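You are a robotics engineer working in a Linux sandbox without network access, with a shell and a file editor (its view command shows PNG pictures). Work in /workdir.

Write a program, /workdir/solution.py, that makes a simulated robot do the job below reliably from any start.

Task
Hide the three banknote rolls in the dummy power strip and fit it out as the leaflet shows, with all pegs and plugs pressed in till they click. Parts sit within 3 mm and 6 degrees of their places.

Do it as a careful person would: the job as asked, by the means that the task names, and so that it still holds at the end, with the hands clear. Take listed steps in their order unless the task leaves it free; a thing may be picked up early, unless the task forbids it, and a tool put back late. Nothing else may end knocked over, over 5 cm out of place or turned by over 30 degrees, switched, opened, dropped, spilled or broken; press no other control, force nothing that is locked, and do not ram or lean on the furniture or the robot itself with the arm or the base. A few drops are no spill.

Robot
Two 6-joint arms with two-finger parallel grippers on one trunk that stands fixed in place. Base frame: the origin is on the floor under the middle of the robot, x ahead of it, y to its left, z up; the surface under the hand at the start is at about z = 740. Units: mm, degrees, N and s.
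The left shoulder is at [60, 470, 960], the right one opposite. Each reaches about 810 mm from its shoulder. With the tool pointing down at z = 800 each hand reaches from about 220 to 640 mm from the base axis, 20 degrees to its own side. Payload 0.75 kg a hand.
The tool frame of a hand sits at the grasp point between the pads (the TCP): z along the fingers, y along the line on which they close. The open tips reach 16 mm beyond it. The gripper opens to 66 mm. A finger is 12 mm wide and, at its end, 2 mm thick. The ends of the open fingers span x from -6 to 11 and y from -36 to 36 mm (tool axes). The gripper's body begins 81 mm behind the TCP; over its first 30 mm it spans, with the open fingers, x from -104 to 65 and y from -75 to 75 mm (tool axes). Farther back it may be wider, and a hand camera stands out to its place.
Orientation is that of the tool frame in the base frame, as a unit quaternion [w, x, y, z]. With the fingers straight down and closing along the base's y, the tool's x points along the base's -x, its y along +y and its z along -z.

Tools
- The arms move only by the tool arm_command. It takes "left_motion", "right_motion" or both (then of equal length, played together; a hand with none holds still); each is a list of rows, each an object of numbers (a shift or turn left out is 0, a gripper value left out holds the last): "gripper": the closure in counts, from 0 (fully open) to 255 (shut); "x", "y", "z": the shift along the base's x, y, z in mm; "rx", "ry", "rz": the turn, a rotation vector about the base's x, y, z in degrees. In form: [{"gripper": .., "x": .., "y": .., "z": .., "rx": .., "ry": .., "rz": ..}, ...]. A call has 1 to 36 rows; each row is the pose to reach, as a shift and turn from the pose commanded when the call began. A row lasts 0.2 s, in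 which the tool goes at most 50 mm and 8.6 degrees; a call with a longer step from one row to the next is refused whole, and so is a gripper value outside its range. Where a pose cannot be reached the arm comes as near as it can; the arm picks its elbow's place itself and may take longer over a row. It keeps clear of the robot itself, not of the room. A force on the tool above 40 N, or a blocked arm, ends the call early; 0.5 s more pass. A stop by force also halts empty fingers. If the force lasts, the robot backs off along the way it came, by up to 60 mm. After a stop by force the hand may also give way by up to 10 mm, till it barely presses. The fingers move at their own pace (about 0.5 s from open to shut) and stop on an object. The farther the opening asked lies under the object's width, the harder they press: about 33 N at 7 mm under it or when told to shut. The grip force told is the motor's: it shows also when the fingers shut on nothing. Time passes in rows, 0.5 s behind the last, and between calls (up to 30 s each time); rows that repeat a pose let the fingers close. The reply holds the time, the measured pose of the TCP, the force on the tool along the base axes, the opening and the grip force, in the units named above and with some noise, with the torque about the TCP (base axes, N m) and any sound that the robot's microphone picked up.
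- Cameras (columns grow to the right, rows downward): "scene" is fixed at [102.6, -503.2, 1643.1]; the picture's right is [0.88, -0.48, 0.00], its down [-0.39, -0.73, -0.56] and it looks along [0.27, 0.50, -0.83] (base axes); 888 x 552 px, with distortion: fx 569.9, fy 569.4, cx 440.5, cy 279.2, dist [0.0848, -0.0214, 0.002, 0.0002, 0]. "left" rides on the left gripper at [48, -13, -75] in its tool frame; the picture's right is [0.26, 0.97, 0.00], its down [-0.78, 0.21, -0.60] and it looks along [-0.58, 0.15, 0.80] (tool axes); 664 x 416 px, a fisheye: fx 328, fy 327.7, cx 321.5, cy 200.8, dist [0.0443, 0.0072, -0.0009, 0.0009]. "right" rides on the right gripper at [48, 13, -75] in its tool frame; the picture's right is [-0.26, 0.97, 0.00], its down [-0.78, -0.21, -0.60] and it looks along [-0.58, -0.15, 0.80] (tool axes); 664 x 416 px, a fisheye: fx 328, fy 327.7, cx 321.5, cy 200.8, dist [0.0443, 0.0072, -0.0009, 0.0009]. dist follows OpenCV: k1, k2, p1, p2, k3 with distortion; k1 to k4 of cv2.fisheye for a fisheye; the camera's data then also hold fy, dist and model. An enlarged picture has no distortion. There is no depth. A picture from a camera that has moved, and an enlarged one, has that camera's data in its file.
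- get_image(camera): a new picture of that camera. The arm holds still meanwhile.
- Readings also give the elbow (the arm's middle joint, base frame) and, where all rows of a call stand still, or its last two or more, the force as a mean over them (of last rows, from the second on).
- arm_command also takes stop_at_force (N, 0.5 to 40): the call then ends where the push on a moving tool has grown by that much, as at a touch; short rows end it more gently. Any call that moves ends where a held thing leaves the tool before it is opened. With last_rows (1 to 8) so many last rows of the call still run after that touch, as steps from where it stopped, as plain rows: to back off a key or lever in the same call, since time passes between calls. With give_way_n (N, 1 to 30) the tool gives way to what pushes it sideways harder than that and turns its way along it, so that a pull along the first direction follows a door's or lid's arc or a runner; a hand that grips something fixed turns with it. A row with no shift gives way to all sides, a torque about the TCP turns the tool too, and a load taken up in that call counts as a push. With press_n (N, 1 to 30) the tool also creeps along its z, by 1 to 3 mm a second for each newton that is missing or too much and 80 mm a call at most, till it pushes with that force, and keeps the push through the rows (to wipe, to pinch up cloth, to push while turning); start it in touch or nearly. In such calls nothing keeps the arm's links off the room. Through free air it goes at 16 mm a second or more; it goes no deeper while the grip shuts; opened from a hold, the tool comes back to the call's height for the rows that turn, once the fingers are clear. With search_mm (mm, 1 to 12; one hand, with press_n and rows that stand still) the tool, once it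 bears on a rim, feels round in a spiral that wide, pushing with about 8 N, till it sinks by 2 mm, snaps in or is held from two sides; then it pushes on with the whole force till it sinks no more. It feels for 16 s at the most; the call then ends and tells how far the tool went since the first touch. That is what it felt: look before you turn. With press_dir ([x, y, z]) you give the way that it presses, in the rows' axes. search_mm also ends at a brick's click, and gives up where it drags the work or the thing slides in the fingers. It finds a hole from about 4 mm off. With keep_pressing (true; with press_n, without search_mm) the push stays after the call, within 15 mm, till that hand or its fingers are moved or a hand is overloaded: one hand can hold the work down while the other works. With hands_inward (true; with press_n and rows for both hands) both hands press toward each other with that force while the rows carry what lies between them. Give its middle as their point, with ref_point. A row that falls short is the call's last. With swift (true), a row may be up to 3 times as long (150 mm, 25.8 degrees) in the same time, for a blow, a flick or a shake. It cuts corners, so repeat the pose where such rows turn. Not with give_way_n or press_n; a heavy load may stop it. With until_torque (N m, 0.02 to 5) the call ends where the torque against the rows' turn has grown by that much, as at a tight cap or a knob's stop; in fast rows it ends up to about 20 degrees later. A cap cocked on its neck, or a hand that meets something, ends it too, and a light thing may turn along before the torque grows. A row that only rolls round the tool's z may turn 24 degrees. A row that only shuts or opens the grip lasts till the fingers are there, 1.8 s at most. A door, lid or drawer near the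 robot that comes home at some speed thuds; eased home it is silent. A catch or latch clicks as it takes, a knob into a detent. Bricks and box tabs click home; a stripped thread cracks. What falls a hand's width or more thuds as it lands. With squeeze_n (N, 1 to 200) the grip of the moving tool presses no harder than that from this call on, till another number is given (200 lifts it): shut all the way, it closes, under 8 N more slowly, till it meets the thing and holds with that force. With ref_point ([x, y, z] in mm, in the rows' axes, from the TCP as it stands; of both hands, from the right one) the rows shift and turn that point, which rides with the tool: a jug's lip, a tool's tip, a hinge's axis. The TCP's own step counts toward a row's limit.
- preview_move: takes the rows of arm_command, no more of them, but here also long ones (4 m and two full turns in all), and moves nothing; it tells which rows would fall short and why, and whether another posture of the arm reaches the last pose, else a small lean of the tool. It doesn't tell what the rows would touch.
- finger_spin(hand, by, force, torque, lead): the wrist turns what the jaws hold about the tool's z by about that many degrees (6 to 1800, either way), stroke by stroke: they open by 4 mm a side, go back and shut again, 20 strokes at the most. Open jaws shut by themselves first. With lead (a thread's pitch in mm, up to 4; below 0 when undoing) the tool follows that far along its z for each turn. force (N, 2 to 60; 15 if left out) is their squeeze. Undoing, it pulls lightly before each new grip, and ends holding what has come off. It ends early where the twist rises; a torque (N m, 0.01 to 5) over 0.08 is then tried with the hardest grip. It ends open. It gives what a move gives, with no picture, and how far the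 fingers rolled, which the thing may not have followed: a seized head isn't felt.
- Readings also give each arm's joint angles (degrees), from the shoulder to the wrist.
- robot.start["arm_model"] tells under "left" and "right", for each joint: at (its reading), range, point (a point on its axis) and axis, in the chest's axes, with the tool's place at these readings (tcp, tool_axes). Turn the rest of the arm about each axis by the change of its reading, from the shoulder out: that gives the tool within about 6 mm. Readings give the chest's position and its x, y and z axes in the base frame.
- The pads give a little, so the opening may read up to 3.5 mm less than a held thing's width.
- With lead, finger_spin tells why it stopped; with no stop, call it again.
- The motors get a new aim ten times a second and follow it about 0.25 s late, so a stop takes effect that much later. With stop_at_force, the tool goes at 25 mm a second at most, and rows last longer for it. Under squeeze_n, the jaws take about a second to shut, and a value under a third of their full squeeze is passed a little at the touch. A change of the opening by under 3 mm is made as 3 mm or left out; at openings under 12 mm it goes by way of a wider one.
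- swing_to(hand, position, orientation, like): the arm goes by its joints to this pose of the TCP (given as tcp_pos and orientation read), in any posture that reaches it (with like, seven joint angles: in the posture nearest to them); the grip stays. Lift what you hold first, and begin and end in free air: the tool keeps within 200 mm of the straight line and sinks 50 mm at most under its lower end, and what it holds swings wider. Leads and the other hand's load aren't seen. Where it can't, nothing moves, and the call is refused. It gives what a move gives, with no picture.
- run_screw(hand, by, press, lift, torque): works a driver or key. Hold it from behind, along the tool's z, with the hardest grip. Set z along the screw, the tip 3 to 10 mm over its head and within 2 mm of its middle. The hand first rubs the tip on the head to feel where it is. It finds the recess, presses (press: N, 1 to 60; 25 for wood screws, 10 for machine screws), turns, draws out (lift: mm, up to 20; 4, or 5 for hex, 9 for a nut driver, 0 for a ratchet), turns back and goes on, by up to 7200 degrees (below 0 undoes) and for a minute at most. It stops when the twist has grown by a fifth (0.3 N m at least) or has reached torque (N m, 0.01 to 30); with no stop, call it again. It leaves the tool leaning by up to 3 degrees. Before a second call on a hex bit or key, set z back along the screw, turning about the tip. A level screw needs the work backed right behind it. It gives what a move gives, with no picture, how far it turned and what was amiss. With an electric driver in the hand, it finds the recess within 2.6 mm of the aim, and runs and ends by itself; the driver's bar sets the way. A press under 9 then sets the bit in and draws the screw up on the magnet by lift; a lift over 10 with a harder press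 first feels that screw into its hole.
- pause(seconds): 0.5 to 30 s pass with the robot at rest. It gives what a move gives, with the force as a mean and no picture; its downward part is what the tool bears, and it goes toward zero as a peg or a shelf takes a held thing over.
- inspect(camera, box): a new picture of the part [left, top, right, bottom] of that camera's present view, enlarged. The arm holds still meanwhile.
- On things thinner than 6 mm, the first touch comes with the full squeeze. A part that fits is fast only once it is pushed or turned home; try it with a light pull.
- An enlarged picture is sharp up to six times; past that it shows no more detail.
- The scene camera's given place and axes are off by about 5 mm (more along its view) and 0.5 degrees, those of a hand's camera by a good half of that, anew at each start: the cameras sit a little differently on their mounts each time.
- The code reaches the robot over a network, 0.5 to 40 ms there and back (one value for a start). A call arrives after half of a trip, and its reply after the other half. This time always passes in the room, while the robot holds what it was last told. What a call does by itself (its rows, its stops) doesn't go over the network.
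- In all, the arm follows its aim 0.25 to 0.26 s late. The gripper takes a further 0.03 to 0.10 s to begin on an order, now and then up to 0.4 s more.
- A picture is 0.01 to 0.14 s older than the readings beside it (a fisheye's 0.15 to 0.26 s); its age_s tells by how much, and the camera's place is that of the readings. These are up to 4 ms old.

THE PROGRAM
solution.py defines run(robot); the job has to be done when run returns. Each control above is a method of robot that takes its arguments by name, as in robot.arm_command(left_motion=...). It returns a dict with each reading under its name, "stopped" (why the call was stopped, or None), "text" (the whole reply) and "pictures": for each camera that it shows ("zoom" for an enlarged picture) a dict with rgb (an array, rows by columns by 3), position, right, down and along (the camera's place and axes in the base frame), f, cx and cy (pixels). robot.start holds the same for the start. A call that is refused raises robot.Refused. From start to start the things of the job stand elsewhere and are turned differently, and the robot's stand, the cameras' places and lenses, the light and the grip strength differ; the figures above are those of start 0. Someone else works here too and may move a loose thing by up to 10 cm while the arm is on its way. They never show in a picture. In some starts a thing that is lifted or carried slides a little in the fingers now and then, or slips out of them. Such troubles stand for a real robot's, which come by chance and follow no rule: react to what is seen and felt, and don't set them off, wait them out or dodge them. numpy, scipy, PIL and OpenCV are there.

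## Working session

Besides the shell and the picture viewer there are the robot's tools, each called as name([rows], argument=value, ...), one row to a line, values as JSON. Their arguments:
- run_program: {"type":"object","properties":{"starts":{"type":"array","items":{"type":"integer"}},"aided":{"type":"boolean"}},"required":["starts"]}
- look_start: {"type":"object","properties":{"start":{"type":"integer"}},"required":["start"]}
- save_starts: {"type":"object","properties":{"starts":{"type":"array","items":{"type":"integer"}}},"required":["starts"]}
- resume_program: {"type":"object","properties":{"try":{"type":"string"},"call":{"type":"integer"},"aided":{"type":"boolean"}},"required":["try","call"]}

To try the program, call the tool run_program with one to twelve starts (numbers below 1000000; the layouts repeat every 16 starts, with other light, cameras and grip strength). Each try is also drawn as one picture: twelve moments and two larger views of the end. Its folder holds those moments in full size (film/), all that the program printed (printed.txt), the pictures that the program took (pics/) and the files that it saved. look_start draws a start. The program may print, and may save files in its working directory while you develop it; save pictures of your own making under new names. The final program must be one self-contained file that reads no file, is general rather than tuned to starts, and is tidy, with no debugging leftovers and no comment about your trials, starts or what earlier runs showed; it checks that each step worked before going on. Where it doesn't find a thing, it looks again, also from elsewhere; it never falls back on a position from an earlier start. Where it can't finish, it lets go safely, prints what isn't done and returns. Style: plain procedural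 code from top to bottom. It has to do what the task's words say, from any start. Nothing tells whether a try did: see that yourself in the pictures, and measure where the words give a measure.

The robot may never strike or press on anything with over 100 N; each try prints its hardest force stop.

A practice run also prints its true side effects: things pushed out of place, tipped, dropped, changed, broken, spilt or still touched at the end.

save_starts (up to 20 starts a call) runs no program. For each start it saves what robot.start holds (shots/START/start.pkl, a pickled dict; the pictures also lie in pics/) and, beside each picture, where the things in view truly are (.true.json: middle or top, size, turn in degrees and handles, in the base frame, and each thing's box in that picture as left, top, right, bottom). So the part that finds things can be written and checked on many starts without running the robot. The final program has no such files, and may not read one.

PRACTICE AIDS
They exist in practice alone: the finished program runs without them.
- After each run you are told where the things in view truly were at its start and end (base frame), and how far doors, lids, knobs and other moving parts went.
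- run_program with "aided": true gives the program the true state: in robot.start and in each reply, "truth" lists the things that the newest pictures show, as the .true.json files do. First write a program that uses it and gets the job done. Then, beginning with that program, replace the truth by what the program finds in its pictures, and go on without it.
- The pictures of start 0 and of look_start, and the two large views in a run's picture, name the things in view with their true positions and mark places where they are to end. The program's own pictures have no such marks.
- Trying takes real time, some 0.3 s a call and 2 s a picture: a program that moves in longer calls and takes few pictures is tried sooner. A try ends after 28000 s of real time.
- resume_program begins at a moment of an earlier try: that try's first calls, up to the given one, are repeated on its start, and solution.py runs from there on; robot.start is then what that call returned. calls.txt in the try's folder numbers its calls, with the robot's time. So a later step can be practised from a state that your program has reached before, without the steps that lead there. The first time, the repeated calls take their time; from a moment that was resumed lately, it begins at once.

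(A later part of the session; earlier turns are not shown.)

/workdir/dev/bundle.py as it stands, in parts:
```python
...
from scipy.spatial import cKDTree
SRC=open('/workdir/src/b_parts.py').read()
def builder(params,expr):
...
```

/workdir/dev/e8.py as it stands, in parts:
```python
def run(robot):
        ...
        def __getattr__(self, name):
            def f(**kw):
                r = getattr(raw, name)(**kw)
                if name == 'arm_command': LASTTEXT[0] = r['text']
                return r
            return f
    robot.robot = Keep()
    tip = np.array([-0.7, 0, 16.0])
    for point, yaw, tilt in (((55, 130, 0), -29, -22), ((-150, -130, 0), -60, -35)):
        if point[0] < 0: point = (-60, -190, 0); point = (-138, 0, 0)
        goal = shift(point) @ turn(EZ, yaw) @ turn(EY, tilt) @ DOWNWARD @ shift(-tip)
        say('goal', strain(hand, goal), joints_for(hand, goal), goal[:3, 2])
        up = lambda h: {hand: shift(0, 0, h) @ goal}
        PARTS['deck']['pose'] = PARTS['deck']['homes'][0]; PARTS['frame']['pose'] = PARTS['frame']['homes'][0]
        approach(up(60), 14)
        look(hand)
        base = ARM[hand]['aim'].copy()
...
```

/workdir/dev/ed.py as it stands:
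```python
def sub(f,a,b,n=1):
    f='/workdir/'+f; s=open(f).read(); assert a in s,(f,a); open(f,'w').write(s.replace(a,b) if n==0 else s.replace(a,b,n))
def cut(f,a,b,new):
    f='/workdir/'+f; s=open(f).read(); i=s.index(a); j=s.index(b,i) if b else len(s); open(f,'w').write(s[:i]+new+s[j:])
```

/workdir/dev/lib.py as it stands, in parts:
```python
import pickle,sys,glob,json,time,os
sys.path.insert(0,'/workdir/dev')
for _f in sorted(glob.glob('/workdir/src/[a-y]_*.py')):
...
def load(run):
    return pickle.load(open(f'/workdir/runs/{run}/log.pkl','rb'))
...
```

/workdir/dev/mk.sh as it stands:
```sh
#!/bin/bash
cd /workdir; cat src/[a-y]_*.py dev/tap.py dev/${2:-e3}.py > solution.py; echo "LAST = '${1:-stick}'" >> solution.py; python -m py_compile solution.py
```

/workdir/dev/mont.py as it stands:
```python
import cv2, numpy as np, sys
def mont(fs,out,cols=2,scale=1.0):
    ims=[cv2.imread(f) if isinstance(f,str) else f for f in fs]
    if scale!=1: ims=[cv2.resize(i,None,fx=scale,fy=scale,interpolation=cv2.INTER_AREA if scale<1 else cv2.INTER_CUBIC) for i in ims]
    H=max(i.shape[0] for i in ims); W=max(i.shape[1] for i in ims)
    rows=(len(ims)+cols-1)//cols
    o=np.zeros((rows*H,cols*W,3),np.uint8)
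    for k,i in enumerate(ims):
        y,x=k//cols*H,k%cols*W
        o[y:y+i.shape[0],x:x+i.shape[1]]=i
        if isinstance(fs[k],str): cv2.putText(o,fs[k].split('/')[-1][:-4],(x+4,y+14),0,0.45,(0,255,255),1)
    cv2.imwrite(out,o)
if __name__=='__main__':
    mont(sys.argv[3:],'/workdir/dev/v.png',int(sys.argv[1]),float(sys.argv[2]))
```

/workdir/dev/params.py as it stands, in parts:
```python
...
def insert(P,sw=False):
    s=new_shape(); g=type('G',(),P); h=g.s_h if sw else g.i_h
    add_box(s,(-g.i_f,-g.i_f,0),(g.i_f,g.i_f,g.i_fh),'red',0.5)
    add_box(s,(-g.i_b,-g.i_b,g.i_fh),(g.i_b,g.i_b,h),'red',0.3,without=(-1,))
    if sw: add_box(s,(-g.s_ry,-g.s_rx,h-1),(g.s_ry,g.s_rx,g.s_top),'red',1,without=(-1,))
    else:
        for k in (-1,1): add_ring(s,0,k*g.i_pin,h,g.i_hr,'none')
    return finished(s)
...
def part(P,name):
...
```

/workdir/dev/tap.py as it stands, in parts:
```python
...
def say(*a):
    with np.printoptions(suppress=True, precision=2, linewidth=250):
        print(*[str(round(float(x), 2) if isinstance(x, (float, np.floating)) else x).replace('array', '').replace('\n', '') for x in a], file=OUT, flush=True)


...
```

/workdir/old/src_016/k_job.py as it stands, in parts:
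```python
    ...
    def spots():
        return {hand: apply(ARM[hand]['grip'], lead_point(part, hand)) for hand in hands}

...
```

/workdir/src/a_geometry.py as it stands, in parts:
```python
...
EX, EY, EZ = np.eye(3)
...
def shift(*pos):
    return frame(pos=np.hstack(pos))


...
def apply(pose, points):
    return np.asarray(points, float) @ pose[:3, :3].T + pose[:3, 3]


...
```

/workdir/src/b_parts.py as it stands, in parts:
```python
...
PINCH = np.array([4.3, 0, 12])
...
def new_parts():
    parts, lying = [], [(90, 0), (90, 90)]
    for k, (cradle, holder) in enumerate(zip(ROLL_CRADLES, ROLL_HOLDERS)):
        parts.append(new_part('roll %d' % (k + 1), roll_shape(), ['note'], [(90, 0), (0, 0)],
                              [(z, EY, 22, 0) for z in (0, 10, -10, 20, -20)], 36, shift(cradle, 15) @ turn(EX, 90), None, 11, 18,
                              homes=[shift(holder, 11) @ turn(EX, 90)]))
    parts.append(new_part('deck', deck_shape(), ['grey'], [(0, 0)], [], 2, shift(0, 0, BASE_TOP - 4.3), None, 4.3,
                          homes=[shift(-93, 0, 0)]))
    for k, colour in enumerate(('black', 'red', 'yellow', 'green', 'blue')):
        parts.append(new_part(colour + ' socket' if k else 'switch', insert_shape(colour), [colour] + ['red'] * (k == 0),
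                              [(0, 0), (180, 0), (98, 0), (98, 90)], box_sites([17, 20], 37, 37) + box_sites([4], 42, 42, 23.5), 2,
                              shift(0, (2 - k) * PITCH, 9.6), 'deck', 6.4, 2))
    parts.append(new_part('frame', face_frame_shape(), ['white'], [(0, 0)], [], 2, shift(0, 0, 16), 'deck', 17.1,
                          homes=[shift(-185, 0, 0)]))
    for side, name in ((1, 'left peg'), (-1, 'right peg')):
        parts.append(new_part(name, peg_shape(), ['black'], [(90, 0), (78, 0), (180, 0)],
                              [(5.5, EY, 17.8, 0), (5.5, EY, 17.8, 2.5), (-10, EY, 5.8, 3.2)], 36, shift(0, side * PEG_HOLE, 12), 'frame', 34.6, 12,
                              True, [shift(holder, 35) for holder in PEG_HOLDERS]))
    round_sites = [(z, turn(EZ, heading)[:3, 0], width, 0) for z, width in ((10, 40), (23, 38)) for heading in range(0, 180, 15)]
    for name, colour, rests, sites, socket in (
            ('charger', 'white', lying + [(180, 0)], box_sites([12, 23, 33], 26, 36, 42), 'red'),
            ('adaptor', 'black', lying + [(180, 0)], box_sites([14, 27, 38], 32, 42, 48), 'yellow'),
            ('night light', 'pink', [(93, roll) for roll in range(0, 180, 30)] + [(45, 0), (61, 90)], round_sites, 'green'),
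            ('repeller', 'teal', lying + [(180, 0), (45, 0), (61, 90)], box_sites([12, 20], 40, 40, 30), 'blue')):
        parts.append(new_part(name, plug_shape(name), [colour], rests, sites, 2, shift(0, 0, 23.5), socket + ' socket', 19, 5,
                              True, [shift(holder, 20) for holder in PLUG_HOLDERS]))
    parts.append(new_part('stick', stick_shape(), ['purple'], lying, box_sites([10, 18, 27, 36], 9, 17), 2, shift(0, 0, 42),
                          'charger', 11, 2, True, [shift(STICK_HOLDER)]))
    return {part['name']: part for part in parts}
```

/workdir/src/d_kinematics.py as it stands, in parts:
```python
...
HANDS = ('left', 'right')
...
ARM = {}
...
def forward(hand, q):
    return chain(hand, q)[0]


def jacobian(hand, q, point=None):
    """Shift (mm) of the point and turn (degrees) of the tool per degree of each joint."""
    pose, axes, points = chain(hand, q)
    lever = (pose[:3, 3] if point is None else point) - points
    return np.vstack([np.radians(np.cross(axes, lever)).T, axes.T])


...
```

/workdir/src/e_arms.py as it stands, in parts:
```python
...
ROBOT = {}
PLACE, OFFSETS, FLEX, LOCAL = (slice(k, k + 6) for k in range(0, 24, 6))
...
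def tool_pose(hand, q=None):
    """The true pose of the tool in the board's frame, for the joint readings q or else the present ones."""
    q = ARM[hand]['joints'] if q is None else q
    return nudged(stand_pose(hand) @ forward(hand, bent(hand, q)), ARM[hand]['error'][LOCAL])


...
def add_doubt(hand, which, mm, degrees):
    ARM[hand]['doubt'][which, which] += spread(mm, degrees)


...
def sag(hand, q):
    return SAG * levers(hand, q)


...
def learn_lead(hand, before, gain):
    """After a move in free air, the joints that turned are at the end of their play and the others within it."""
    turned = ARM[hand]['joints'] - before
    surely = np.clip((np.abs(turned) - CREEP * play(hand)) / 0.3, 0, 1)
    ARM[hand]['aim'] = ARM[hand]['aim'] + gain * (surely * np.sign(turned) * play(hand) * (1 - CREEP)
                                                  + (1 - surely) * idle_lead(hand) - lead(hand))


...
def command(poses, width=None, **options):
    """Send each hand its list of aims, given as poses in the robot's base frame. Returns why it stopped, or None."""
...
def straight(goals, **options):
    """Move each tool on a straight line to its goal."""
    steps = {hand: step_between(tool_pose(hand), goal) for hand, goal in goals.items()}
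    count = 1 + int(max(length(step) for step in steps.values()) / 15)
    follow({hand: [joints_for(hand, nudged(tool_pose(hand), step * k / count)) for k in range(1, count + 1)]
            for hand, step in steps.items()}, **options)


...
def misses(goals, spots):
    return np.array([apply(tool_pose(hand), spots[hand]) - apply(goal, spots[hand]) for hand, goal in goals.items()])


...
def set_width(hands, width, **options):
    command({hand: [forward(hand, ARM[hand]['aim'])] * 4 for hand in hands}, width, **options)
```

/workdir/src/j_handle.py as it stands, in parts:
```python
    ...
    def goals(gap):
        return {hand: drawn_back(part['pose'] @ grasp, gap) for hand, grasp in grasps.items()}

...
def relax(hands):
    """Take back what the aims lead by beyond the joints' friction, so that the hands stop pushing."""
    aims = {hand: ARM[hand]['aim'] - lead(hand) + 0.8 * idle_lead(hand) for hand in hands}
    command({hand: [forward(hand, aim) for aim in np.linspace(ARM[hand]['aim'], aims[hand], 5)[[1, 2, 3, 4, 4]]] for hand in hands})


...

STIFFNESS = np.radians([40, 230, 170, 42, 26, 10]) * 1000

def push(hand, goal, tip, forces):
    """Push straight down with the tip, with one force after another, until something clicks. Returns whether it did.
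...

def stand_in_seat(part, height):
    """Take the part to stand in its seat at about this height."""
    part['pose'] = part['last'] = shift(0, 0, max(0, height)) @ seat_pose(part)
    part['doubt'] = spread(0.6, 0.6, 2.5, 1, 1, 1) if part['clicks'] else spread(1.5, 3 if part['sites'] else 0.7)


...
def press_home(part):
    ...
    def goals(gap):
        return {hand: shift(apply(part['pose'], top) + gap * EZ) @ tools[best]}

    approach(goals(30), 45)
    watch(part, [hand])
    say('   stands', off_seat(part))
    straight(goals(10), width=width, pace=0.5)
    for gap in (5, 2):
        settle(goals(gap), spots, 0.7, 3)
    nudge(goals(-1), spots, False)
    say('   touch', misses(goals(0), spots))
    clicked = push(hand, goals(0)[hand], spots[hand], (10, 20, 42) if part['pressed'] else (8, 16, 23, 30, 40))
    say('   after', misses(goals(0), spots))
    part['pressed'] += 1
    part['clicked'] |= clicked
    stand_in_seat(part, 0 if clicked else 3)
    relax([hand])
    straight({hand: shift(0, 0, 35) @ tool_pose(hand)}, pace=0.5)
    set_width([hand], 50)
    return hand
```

```bash
cd /workdir; sed -i 's/(((55, 130, 0), -29, -22),/(((150, 340, -8), -8, -22),/' dev/e8.py; dev/mk.sh x e8; cd dev; cat > t.py <<'EOF'
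from lib import *
rows,st=pickle.load(open('/workdir/runs/%s/rows.pkl'%sys.argv[1],'rb'))
for h in HANDS: ARM[h]=dict(st['arms'][h],load=None)
ROBOT.update(st['robot']); h='left'
F=[r for r in rows if r['tag'][0]=='free'][:24]
L=np.array([r['aim']-r['q']-sag(h,r['q']) for r in F]); W=np.array([r['w'] for r in F]); W[:,3:]/=1000
print(np.c_[L,W][:12])
A=np.c_[L,np.ones(len(L))]; c=np.linalg.lstsq(A,W,rcond=None)[0]
print('reading per degree of lead'); print(c); print('res',(A@c-W).std(0),'raw',W.std(0))
J=jacobian(h,F[0]['q']); J=np.vstack([np.degrees(J[:3])/1000,J[3:]]); print('J');print(J)
print('pinv pos'); print(np.linalg.pinv(J[:3].T).T); print('inv 3x3'); print(np.linalg.inv(J[:3,:3].T).T); print('inv'); print(np.linalg.inv(J.T).T)
EOF
python t.py 021_start1
```

```text
[[  0.07   1.32  -0.02  -0.22   0.13  -0.08  -5.72   3.23   3.28  -0.04  -0.2    0.  ]
 [  0.2    1.38  -0.59  -0.08   0.1   -0.24 -15.53   9.25   2.39  -0.18  -0.23   0.04]
 [ -0.07   0.71   0.03  -0.09   0.25  -0.04   5.56  -3.52   1.08  -0.11  -0.2    0.03]
 [ -0.01   1.62  -0.37  -0.07   0.44   0.3    2.91  -2.08   4.81   0.24   0.28  -0.06]
 [  0.12   0.24  -0.75  -0.54   0.46   0.35  -5.53   2.53  -2.31  -0.11  -0.3    0.03]
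 [ -0.     0.24  -0.24  -0.33   0.3    0.23   8.96  -5.62  -0.5    0.18   0.34   0.  ]
 [  0.22   0.42  -0.46  -0.4    0.25   0.52  -0.42   0.27  -0.78  -0.01   0.06   0.03]
 [  0.34   0.39  -0.04  -0.26   0.63  -0.04   7.45  -3.32  -0.21  -0.19  -0.15   0.04]
 [  0.32   0.55  -0.14  -0.31   0.21   0.56   8.01  -4.18   1.57   0.23   0.29  -0.09]
 [  0.02  -0.18  -0.6   -0.23   0.71   0.6    5.26  -3.69  -3.21   0.01  -0.15  -0.03]
 [  0.2    0.49  -0.63  -0.02   0.47  -0.1    5.58  -2.37   0.15   0.18   0.33  -0.06]
 [ -0.09   0.95  -0.02  -0.08   0.35  -0.23   4.02  -2.5    1.72  -0.1   -0.06   0.06]]
reading per degree of lead
[[ 6.64 -0.77  2.71  0.38  0.72 -0.09]
 [-5.83  3.47  3.57 -0.02 -0.1  -0.  ]
 [16.4  -8.91  1.4  -0.02 -0.08  0.  ]
 [15.31 -7.88  2.83  0.45  0.89 -0.14]
 [ 7.89 -4.62 -1.34 -0.29 -0.66  0.02]
 [ 7.64 -4.51  1.25  0.34  0.42 -0.1 ]
 [ 9.19 -5.37 -0.61  0.13  0.34 -0.01]]
res [3.33 1.86 0.46 0.13 0.21 0.03] raw [7.15 4.03 1.96 0.15 0.26 0.04]
J
[[-0.29 -0.12 -0.28 -0.06 -0.16 -0.  ]
 [-0.52  0.06  0.15 -0.11  0.08 -0.  ]
 [ 0.   -0.6  -0.35  0.01 -0.08  0.  ]
 [-0.    0.48  0.48 -0.78  0.47 -0.34]
 [-0.    0.87  0.87  0.43  0.88  0.22]
 [-1.    0.    0.    0.45 -0.04  0.91]]
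pinv pos
[[-0.76 -1.42 -0.01]
 [ 1.61 -0.92 -2.02]
 [-2.28  1.3   0.39]
 [-0.14 -0.31 -0.  ]
 [-2.01  1.12  0.81]
 [-0.   -0.    0.  ]]
inv 3x3
[[-0.81 -1.47 -0.  ]
 [ 2.15 -1.22 -2.24]
 [-3.66  2.07  0.95]]
inv
[[-0.94 -1.7  -0.    0.31 -0.17  0.16]
 [ 2.86 -1.59 -1.64  0.21  0.41 -0.02]
 [-5.48  3.03 -0.59 -0.58 -1.04  0.04]
 [ 0.46  1.19 -0.13 -1.51  0.72 -0.75]
 [ 2.65 -1.38  2.23  0.82  1.52 -0.07]
 [-1.14 -2.52  0.17  1.12 -0.47  1.64]]
```

```bash
cd /workdir; cat dev/plan.py; cat > /tmp/ed1.py <<'EOF'
import sys; sys.path.insert(0,'/workdir/dev')
from ed import *
B='src/b_parts.py'; I='src/i_plan.py'; J='src/j_handle.py'; K='src/k_job.py'; H='src/h_find.py'; E='src/e_arms.py'
sub(B,"[(5.5, EY, 17.8, 0), (5.5, EY, 17.8, 2.5), (-10, EY, 5.8, 3.2)]","[(5.5, EY, 17.8, 0), (5.5, EY, 17.8, 2.5), (-10, EY, 5.8, 3.2), (-22, EY, 5.8, 3.2), (-22, EY, 5.8, 1)]")
cut(J,"STIFFNESS = np","def stand_in_seat",'''def push(hand, forces):
    """Push straight down, giving way sideways, with one force after another until something clicks; then lift off.

    Returns whether it clicked.
    """
    clicks = ROBOT['clicks']
    for force in forces:
        stopped = command({hand: [forward(hand, ARM[hand]['aim'])] * 18}, press_n=force, press_dir=[0, 0, -1], give_way_n=1)
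        say('   push', force, stopped and stopped[:60], 'read', ARM[hand]['wrench'] * [1, 1, 1, .001, .001, .001], apply(tool_pose(hand), PINCH), ROBOT['clicks'] - clicks)
        if stopped or ROBOT['clicks'] > clicks:
            break
    before, height = ARM[hand]['joints'], tool_pose(hand)[2, 3]
    for _ in range(8):
        command({hand: [shift(0, 0, 25) @ forward(hand, ARM[hand]['aim'])] * 3})
        if tool_pose(hand)[2, 3] > height + 20:
            break
    learn_lead(hand, before, 1)
    for side in HANDS:
        add_doubt(side, PLACE, 1, 0.1)
    return ROBOT['clicks'] > clicks


''')
sub(J,"push(hand, goals(0)[hand], spots[hand], (10, 20, 42) if part['pressed'] else (8, 16, 23, 30, 40))","push(hand, (10, 18, 25, 30))")
sub(J,"    say('   after', misses(goals(0), spots))\n","")
sub(J,"""    relax([hand])
    straight({hand: shift(0, 0, 35) @ tool_pose(hand)}, pace=0.5)
    set_width([hand], 50)
""","""    straight(goals(35), width=50, pace=0.5)
""")
EOF
python /tmp/ed1.py; dev/mk.sh x e7
```

```text
from det import *
STEPS=['roll 1','roll 2','roll 3','deck','yellow socket','red socket','green socket','switch','blue socket','frame','left peg','right peg','adaptor','charger','night light','repeller','stick']
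FRESH=new_parts()
def load_layout(run):
    R=trace(run); unpack(R[-1]); PARTS.clear(); PARTS.update(FRESH); used=set()
    for n,p in PARTS.items():
        p.update(pose=None,seated=False)
        xs=[i for i,x in enumerate(Lb) if x['run']==run and x['name']==NAME.get(n) and i not in used]
        if xs: used.add(xs[0]); p['pose']=Lb[xs[0]]['pose']
        elif n in NAME: print('missing',n)
        else: p['pose']=p['homes'][0]
def desc(T): return '%.0f%s'%(np.degrees(np.arccos(-T[2,2])),'^' if T[2,0]>.1 else '_' if T[2,0]<-.1 else '')
def simulate(p,due=True):
    s=''
    for k in range(5):
        pl=choose_grasp(p)
        if pl is None:
            G,W,own=grasps_of(p); maps=room_maps(p)
            return s+' NOPLAN seat%s take%s'%([int(np.isfinite(seat_costs(p,h,G,W[:,None],maps)[0]).sum()) for h in HANDS],[int(np.isfinite(tool_costs(h,p['pose']@G,W[:,None],maps)[0]).sum()) for h in HANDS])
        if k==0: s='%.1f'%pl['cost']
        (h,g),=pl['grasps'].items(); s+=' %s%s/%d'%(h[0].upper(),desc(p['pose']@g),pl['room'])+('w%d'%pl['width'] if pl['width'] not in [round(x[2]) for x in p['sites']] or pl['width']<7 else ''); ARM[h].update(load=p,grip=inverse(g),width=pl['width']-1)
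        try: pc=choose_place(p,due)
        except Setback: return s+' NOPLACE'
        finally: ARM[h]['load']=None
        p['pose']=(seat_pose(p) if pc['seat'] else pc['pose'])@pc['twin']; s+='>%s/%d'%(desc(p['pose']@g),pc['room'])+('+%.0f'%pc['lift'] if pc['lift']>.5 else '')
        if pc['seat'] or not due: return s
    return s+' LOOP'
if __name__=='__main__':
  for run in [r for r in RUNS if len(sys.argv)<2 or r.split('start')[1] in sys.argv[1].split(',')]:
    load_layout(run); o=[]; t=time.time()
    def do(n,due=True):
        p=PARTS[n]
        if p['pose'] is not None and p['sites']:
            s=simulate(p,due)
            if len(sys.argv)>2 or not due or 'NO' in s or 'LOOP' in s or ('w' in s and 'w6' not in s) or s.count('>')>2 or '/0' in s: o.append(n.replace(' socket','').replace(' ','')[:6]+' '+s)
        if due: p['pose']=seat_pose(p); p['seated']=True
    for n in STEPS[:3]: do(n)
    for n in STEPS[10:16]:
        if cost_after(PARTS[n],[PARTS[m] for m in STEPS[3:12] if m!=n])>=100: o.append('EARLY'); do(n,False)
    do('deck')
    for grp in (['switch','red socket','yellow socket','green socket','blue socket'],['frame'],['left peg'],['right peg'],['charger','adaptor','night light','repeller'],['stick']):
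        g=best_order([PARTS[n] for n in grp]) if len(grp)>1 else [PARTS[grp[0]]]
        if len(g)>1: o.append(''.join(p['name'][0] for p in g))
        for p in g: do(p['name'])
    print(run[9:],(-ROBOT['stand'][:2,3]).round(-1),'%.0fs'%(time.time()-t),' | '.join(o),flush=True)
```

run_program(starts=[0,1,2,3,4,5,6,7], aided=true)

```text
start 0: the program ran to its end; ended at 130 s after 54 calls; force stops 0; side effects: none; picture: runs/022_start0/film.png
truly, at the start (base frame, mm): blue banknote roll middle [518.0, 245.0, 759.0], turned 0.0 degrees; blue banknote roll middle [458.0, 245.0, 759.0], turned 0.0 degrees; blue banknote roll middle [398.0, 245.0, 759.0], turned 0.0 degrees; socket deck middle [385.0, 0.0, 756.0], turned -90.0 degrees; switch insert middle [332.0, 285.0, 762.0], turned -100.0 degrees; red socket insert middle [368.0, 360.0, 760.0], turned -90.0 degrees; yellow socket insert middle [577.0, 360.0, 757.0], turned 19.0 degrees; green socket insert middle [264.0, 324.0, 760.0], turned -80.0 degrees; blue socket insert middle [254.0, 258.0, 760.0], turned -16.0 degrees; face frame middle [293.0, 0.0, 754.0], turned -90.0 degrees; locking peg middle [397.0, -194.0, 757.0], turned 100.0 degrees; locking peg middle [373.0, -303.0, 757.0], turned -20.0 degrees; phone charger middle [538.0, -296.0, 761.0], turned -141.0 degrees; mains adaptor middle [251.0, -323.0, 764.0], turned 87.0 degrees; night light middle [508.0, -240.0, 779.0], turned -90.0 degrees; mosquito repeller middle [449.0, -316.0, 768.0], turned -116.0 degrees
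truly, at the end (base frame, mm): blue banknote roll middle [518.0, 245.0, 759.0], turned 0.0 degrees; blue banknote roll middle [458.0, 245.0, 759.0], turned 0.0 degrees; blue banknote roll middle [398.0, 245.0, 759.0], turned 0.0 degrees; socket deck middle [385.0, 0.0, 756.0], turned -90.0 degrees; switch insert middle [332.0, 285.0, 762.0], turned -100.0 degrees; red socket insert middle [368.0, 360.0, 760.0], turned -90.0 degrees; yellow socket insert middle [577.0, 360.0, 757.0], turned 19.0 degrees; green socket insert middle [264.0, 324.0, 760.0], turned -80.0 degrees; blue socket insert middle [254.0, 258.0, 760.0], turned -16.0 degrees; face frame middle [293.0, 0.0, 754.0], turned -90.0 degrees; locking peg middle [397.0, -194.0, 757.0], turned 100.0 degrees; phone charger middle [538.0, -296.0, 761.0], turned -141.0 degrees; mains adaptor middle [251.0, -323.0, 764.0], turned 87.0 degrees; night light middle [508.0, -240.0, 779.0], turned -90.0 degrees; mosquito repeller middle [449.0, -316.0, 768.0], turned -116.0 degrees; usb lamp middle [308.0, -365.0, 778.0], turned -90.0 degrees

start 1: the program ran to its end; ended at 134 s after 53 calls; force stops 0; side effects: none; picture: runs/022_start1/film.png
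truly, at the start (base frame, mm): blue banknote roll middle [568.0, 295.0, 759.0], turned 0.0 degrees; blue banknote roll middle [508.0, 295.0, 759.0], turned 0.0 degrees; blue banknote roll middle [448.0, 295.0, 759.0], turned 0.0 degrees; socket deck middle [435.0, 50.0, 756.0], turned -90.0 degrees; switch insert middle [379.0, 258.0, 762.0], turned -140.0 degrees; red socket insert middle [430.0, 447.0, 760.0], turned 122.0 degrees; yellow socket insert middle [526.0, 404.0, 760.0], turned 122.0 degrees; green socket insert middle [324.0, 381.0, 760.0], turned -32.0 degrees; blue socket insert middle [395.0, 375.0, 760.0], turned 81.0 degrees; face frame middle [343.0, 50.0, 754.0], turned -90.0 degrees; locking peg middle [345.0, -233.0, 757.0], turned 116.0 degrees; locking peg middle [412.0, -331.0, 757.0], turned -136.0 degrees; phone charger middle [664.0, -281.0, 753.0], turned -97.0 degrees; mains adaptor middle [506.0, -205.0, 764.0], turned -35.0 degrees; night light middle [589.0, -151.0, 768.0], turned -11.0 degrees; mosquito repeller middle [491.0, -341.0, 768.0], turned -82.0 degrees
truly, at the end (base frame, mm): blue banknote roll middle [568.0, 295.0, 759.0], turned 0.0 degrees; blue banknote roll middle [508.0, 295.0, 759.0], turned 0.0 degrees; blue banknote roll middle [448.0, 295.0, 759.0], turned 0.0 degrees; socket deck middle [435.0, 50.0, 756.0], turned -90.0 degrees; switch insert middle [379.0, 258.0, 762.0], turned -140.0 degrees; red socket insert middle [430.0, 447.0, 760.0], turned 122.0 degrees; yellow socket insert middle [526.0, 404.0, 760.0], turned 122.0 degrees; green socket insert middle [324.0, 381.0, 760.0], turned -32.0 degrees; blue socket insert middle [395.0, 375.0, 760.0], turned 81.0 degrees; face frame middle [343.0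, 50.0, 754.0], turned -90.0 degrees; locking peg middle [345.0, -233.0, 757.0], turned 116.0 degrees; phone charger middle [664.0, -281.0, 753.0], turned -97.0 degrees; mains adaptor middle [506.0, -205.0, 764.0], turned -35.0 degrees; night light middle [589.0, -151.0, 768.0], turned -11.0 degrees; mosquito repeller middle [491.0, -341.0, 768.0], turned -82.0 degrees; usb lamp middle [358.0, -315.0, 778.0], turned -90.0 degrees

start 2: the program ran to its end; ended at 146 s after 58 calls; force stops 0; side effects: none; picture: runs/022_start2/film.png
truly, at the start (base frame, mm): blue banknote roll middle [518.0, 345.0, 759.0], turned 0.0 degrees; blue banknote roll middle [458.0, 345.0, 759.0], turned 0.0 degrees; blue banknote roll middle [398.0, 345.0, 759.0], turned 0.0 degrees; socket deck middle [385.0, 100.0, 756.0], turned -90.0 degrees; switch insert middle [287.0, 316.0, 762.0], turned -23.0 degrees; red socket insert middle [356.0, 505.0, 760.0], turned -85.0 degrees; yellow socket insert middle [547.0, 433.0, 760.0], turned 1.0 degrees; green socket insert middle [299.0, 423.0, 760.0], turned 151.0 degrees; blue socket insert middle [483.0, 496.0, 760.0], turned 155.0 degrees; face frame middle [293.0, 100.0, 754.0], turned -90.0 degrees; locking peg middle [320.0, -100.0, 757.0], turned -136.0 degrees; locking peg middle [276.0, -208.0, 757.0], turned -75.0 degrees; phone charger middle [492.0, -264.0, 761.0], turned 36.0 degrees; mains adaptor middle [357.0, -204.0, 764.0], turned 177.0 degrees; night light middle [463.0, -154.0, 768.0], turned -125.0 degrees; mosquito repeller middle [367.0, -312.0, 768.0], turned -87.0 degrees
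truly, at the end (base frame, mm): blue banknote roll middle [518.0, 345.0, 759.0], turned 0.0 degrees; blue banknote roll middle [458.0, 345.0, 759.0], turned 0.0 degrees; blue banknote roll middle [398.0, 345.0, 759.0], turned 0.0 degrees; socket deck middle [385.0, 100.0, 756.0], turned -90.0 degrees; switch insert middle [345.0, 323.0, 762.0], turned -21.0 degrees; red socket insert middle [356.0, 505.0, 760.0], turned -85.0 degrees; yellow socket insert middle [547.0, 433.0, 760.0], turned 1.0 degrees; green socket insert middle [299.0, 423.0, 760.0], turned 150.0 degrees; blue socket insert middle [483.0, 496.0, 760.0], turned 155.0 degrees; face frame middle [293.0, 100.0, 754.0], turned -90.0 degrees; locking peg middle [318.0, -99.0, 757.0], turned 139.0 degrees; locking peg middle [278.0, -207.0, 757.0], turned 14.0 degrees; phone charger middle [492.0, -264.0, 761.0], turned 36.0 degrees; mains adaptor middle [357.0, -204.0, 764.0], turned 176.0 degrees; night light middle [461.0, -153.0, 768.0], turned 146.0 degrees; mosquito repeller middle [367.0, -312.0, 768.0], turned -87.0 degrees

start 3: the program ran to its end; ended at 157 s after 59 calls; force stops 0; side effects: none; picture: runs/022_start3/film.png
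truly, at the start (base frame, mm): blue banknote roll middle [618.0, 245.0, 759.0], turned 0.0 degrees; blue banknote roll middle [558.0, 245.0, 759.0], turned 0.0 degrees; blue banknote roll middle [498.0, 245.0, 759.0], turned 0.0 degrees; socket deck middle [485.0, 0.0, 756.0], turned -90.0 degrees; switch insert middle [442.0, 240.0, 762.0], turned 44.0 degrees; red socket insert middle [464.0, 329.0, 760.0], turned 75.0 degrees; yellow socket insert middle [674.0, 339.0, 758.0], turned -169.0 degrees; green socket insert middle [355.0, 341.0, 760.0], turned 156.0 degrees; blue socket insert middle [543.0, 360.0, 760.0], turned -90.0 degrees; face frame middle [393.0, 0.0, 754.0], turned -90.0 degrees; locking peg middle [335.0, -306.0, 757.0], turned 110.0 degrees; locking peg middle [644.0, -393.0, 757.0], turned 62.0 degrees; phone charger middle [635.0, -291.0, 761.0], turned 63.0 degrees; mains adaptor middle [476.0, -370.0, 764.0], turned 140.0 degrees; night light middle [575.0, -199.0, 768.0], turned 64.0 degrees; mosquito repeller middle [548.0, -340.0, 768.0], turned -93.0 degrees
truly, at the end (base frame, mm): blue banknote roll middle [618.0, 245.0, 759.0], turned 0.0 degrees; blue banknote roll middle [558.0, 245.0, 759.0], turned 0.0 degrees; blue banknote roll middle [498.0, 245.0, 759.0], turned 0.0 degrees; socket deck middle [485.0, 0.0, 756.0], turned -90.0 degrees; switch insert middle [442.0, 240.0, 762.0], turned 44.0 degrees; red socket insert middle [464.0, 329.0, 760.0], turned 75.0 degrees; yellow socket insert middle [674.0, 339.0, 758.0], turned -169.0 degrees; green socket insert middle [355.0, 341.0, 760.0], turned 156.0 degrees; blue socket insert middle [543.0, 360.0, 760.0], turned -90.0 degrees; face frame middle [393.0, 0.0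, 754.0], turned -90.0 degrees; locking peg middle [335.0, -306.0, 757.0], turned 110.0 degrees; locking peg middle [644.0, -393.0, 757.0], turned 62.0 degrees; phone charger middle [635.0, -291.0, 761.0], turned 63.0 degrees; mains adaptor middle [476.0, -370.0, 764.0], turned 140.0 degrees; night light middle [575.0, -199.0, 768.0], turned 64.0 degrees; mosquito repeller middle [548.0, -340.0, 768.0], turned -93.0 degrees

start 4: the program ran to its end; ended at 169 s after 60 calls; force stops 0; side effects: none; picture: runs/022_start4/film.png
truly, at the start (base frame, mm): blue banknote roll middle [618.0, 245.0, 759.0], turned 0.0 degrees; blue banknote roll middle [558.0, 245.0, 759.0], turned 0.0 degrees; blue banknote roll middle [498.0, 245.0, 759.0], turned 0.0 degrees; socket deck middle [485.0, 0.0, 756.0], turned -90.0 degrees; switch insert middle [429.0, 235.0, 762.0], turned 151.0 degrees; red socket insert middle [475.0, 404.0, 760.0], turned 69.0 degrees; yellow socket insert middle [658.0, 322.0, 760.0], turned 64.0 degrees; green socket insert middle [389.0, 402.0, 760.0], turned 170.0 degrees; blue socket insert middle [556.0, 411.0, 760.0], turned 11.0 degrees; face frame middle [393.0, 0.0, 754.0], turned -90.0 degrees; locking peg middle [505.0, -264.0, 757.0], turned 64.0 degrees; locking peg middle [386.0, -199.0, 757.0], turned 23.0 degrees; phone charger middle [692.0, -333.0, 756.0], turned -45.0 degrees; mains adaptor middle [488.0, -406.0, 764.0], turned -6.0 degrees; night light middle [711.0, -250.0, 761.0], turned -24.0 degrees; mosquito repeller middle [485.0, -349.0, 768.0], turned -6.0 degrees
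truly, at the end (base frame, mm): blue banknote roll middle [618.0, 245.0, 759.0], turned 0.0 degrees; blue banknote roll middle [558.0, 245.0, 759.0], turned 0.0 degrees; blue banknote roll middle [498.0, 245.0, 759.0], turned 0.0 degrees; socket deck middle [485.0, 0.0, 756.0], turned -90.0 degrees; switch insert middle [429.0, 235.0, 762.0], turned 151.0 degrees; red socket insert middle [475.0, 404.0, 760.0], turned 69.0 degrees; yellow socket insert middle [658.0, 322.0, 760.0], turned 64.0 degrees; green socket insert middle [389.0, 402.0, 760.0], turned 170.0 degrees; blue socket insert middle [556.0, 411.0, 760.0], turned 11.0 degrees; face frame middle [393.0, 0.0, 754.0], turned -90.0 degrees; locking peg middle [505.0, -264.0, 757.0], turned 64.0 degrees; locking peg middle [386.0, -199.0, 757.0], turned 23.0 degrees; phone charger middle [692.0, -333.0, 756.0], turned -45.0 degrees; mains adaptor middle [488.0, -406.0, 764.0], turned -6.0 degrees; night light middle [711.0, -250.0, 761.0], turned -24.0 degrees; mosquito repeller middle [485.0, -349.0, 768.0], turned -6.0 degrees

start 5: the program ran to its end; ended at 155 s after 57 calls; force stops 0; side effects: none; picture: runs/022_start5/film.png
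truly, at the start (base frame, mm): blue banknote roll middle [568.0, 295.0, 759.0], turned 0.0 degrees; blue banknote roll middle [508.0, 295.0, 759.0], turned 0.0 degrees; blue banknote roll middle [448.0, 295.0, 759.0], turned 0.0 degrees; socket deck middle [435.0, 50.0, 756.0], turned -90.0 degrees; switch insert middle [388.0, 339.0, 762.0], turned -8.0 degrees; red socket insert middle [416.0, 432.0, 760.0], turned -13.0 degrees; yellow socket insert middle [755.0, 368.0, 752.0], turned 168.0 degrees; green socket insert middle [309.0, 438.0, 760.0], turned -72.0 degrees; blue socket insert middle [579.0, 438.0, 760.0], turned 51.0 degrees; face frame middle [345.0, 30.0, 754.0], turned -90.0 degrees; locking peg middle [413.0, -325.0, 757.0], turned 75.0 degrees; locking peg middle [406.0, -248.0, 757.0], turned 83.0 degrees; phone charger middle [522.0, -280.0, 761.0], turned 170.0 degrees; mains adaptor middle [610.0, -323.0, 764.0], turned -112.0 degrees; night light middle [596.0, -199.0, 769.0], turned -38.0 degrees; mosquito repeller middle [304.0, -262.0, 768.0], turned -170.0 degrees
truly, at the end (base frame, mm): blue banknote roll middle [568.0, 295.0, 759.0], turned 0.0 degrees; blue banknote roll middle [508.0, 295.0, 759.0], turned 0.0 degrees; blue banknote roll middle [448.0, 295.0, 759.0], turned 0.0 degrees; socket deck middle [435.0, 50.0, 756.0], turned -90.0 degrees; switch insert middle [388.0, 339.0, 762.0], turned -8.0 degrees; red socket insert middle [416.0, 432.0, 760.0], turned -13.0 degrees; yellow socket insert middle [755.0, 368.0, 752.0], turned 168.0 degrees; green socket insert middle [309.0, 438.0, 760.0], turned -72.0 degrees; blue socket insert middle [579.0, 438.0, 760.0], turned 51.0 degrees; face frame middle [345.0,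 30.0, 754.0], turned -90.0 degrees; locking peg middle [413.0, -325.0, 757.0], turned 75.0 degrees; locking peg middle [406.0, -248.0, 757.0], turned 83.0 degrees; phone charger middle [522.0, -280.0, 761.0], turned 170.0 degrees; mains adaptor middle [610.0, -323.0, 764.0], turned -112.0 degrees; night light middle [596.0, -199.0, 769.0], turned -38.0 degrees; mosquito repeller middle [304.0, -262.0, 768.0], turned -170.0 degrees

start 6: the program ran to its end; ended at 122 s after 53 calls; force stops 0; side effects: none; picture: runs/022_start6/film.png
truly, at the start (base frame, mm): blue banknote roll middle [568.0, 295.0, 759.0], turned 0.0 degrees; blue banknote roll middle [508.0, 295.0, 759.0], turned 0.0 degrees; blue banknote roll middle [448.0, 295.0, 759.0], turned 0.0 degrees; socket deck middle [435.0, 50.0, 756.0], turned -90.0 degrees; switch insert middle [391.0, 367.0, 762.0], turned 95.0 degrees; red socket insert middle [328.0, 364.0, 760.0], turned 86.0 degrees; yellow socket insert middle [634.0, 357.0, 756.0], turned 87.0 degrees; green socket insert middle [568.0, 420.0, 760.0], turned -90.0 degrees; blue socket insert middle [487.0, 428.0, 760.0], turned -54.0 degrees; face frame middle [343.0, 50.0, 754.0], turned -90.0 degrees; locking peg middle [596.0, -323.0, 755.0], turned 116.0 degrees; locking peg middle [299.0, -244.0, 757.0], turned 50.0 degrees; phone charger middle [518.0, -270.0, 761.0], turned 170.0 degrees; mains adaptor middle [415.0, -197.0, 764.0], turned 153.0 degrees; night light middle [657.0, -207.0, 761.0], turned 34.0 degrees; mosquito repeller middle [301.0, -321.0, 768.0], turned 166.0 degrees
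truly, at the end (base frame, mm): blue banknote roll middle [568.0, 295.0, 759.0], turned 0.0 degrees; blue banknote roll middle [508.0, 295.0, 759.0], turned 0.0 degrees; blue banknote roll middle [448.0, 295.0, 759.0], turned 0.0 degrees; socket deck middle [435.0, 50.0, 756.0], turned -90.0 degrees; switch insert middle [391.0, 367.0, 762.0], turned 95.0 degrees; red socket insert middle [328.0, 364.0, 760.0], turned 86.0 degrees; yellow socket insert middle [634.0, 357.0, 756.0], turned 87.0 degrees; green socket insert middle [568.0, 420.0, 760.0], turned -90.0 degrees; blue socket insert middle [487.0, 428.0, 760.0], turned -54.0 degrees; face frame middle [343.0, 50.0, 754.0], turned -90.0 degrees; locking peg middle [596.0, -323.0, 755.0], turned 116.0 degrees; locking peg middle [299.0, -244.0, 757.0], turned 50.0 degrees; phone charger middle [518.0, -270.0, 761.0], turned 170.0 degrees; mains adaptor middle [415.0, -197.0, 764.0], turned 153.0 degrees; night light middle [657.0, -207.0, 761.0], turned 34.0 degrees; mosquito repeller middle [301.0, -321.0, 768.0], turned 166.0 degrees

start 7: the program ran to its end; ended at 134 s after 57 calls; force stops 0; side effects: none; picture: runs/022_start7/film.png
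truly, at the start (base frame, mm): blue banknote roll middle [568.0, 295.0, 759.0], turned 0.0 degrees; blue banknote roll middle [508.0, 295.0, 759.0], turned 0.0 degrees; blue banknote roll middle [448.0, 295.0, 759.0], turned 0.0 degrees; socket deck middle [435.0, 50.0, 756.0], turned -90.0 degrees; switch insert middle [398.0, 347.0, 762.0], turned 180.0 degrees; red socket insert middle [366.0, 446.0, 760.0], turned -50.0 degrees; yellow socket insert middle [596.0, 400.0, 760.0], turned 100.0 degrees; green socket insert middle [309.0, 273.0, 760.0], turned 4.0 degrees; blue socket insert middle [458.0, 445.0, 760.0], turned -114.0 degrees; face frame middle [343.0, 50.0, 754.0], turned -90.0 degrees; locking peg middle [416.0, -262.0, 757.0], turned 94.0 degrees; locking peg middle [295.0, -234.0, 751.0], turned 121.0 degrees; phone charger middle [558.0, -275.0, 779.0], turned -90.0 degrees; mains adaptor middle [296.0, -310.0, 764.0], turned 176.0 degrees; night light middle [660.0, -208.0, 761.0], turned 45.0 degrees; mosquito repeller middle [481.0, -337.0, 768.0], turned -108.0 degrees
truly, at the end (base frame, mm): blue banknote roll middle [568.0, 295.0, 759.0], turned 0.0 degrees; blue banknote roll middle [508.0, 295.0, 759.0], turned 0.0 degrees; blue banknote roll middle [448.0, 295.0, 759.0], turned 0.0 degrees; socket deck middle [435.0, 50.0, 756.0], turned -90.0 degrees; switch insert middle [398.0, 347.0, 762.0], turned 180.0 degrees; red socket insert middle [366.0, 446.0, 760.0], turned -50.0 degrees; yellow socket insert middle [596.0, 400.0, 760.0], turned 100.0 degrees; green socket insert middle [309.0, 273.0, 760.0], turned 4.0 degrees; blue socket insert middle [458.0, 445.0, 760.0], turned -114.0 degrees; face frame middle [343.0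, 50.0, 754.0], turned -90.0 degrees; locking peg middle [416.0, -262.0, 757.0], turned 94.0 degrees; locking peg middle [295.0, -234.0, 751.0], turned 121.0 degrees; phone charger middle [558.0, -275.0, 779.0], turned -90.0 degrees; mains adaptor middle [296.0, -310.0, 764.0], turned 176.0 degrees; night light middle [660.0, -208.0, 761.0], turned 45.0 degrees; mosquito repeller middle [454.0, -323.0, 768.0], turned -123.0 degrees
```

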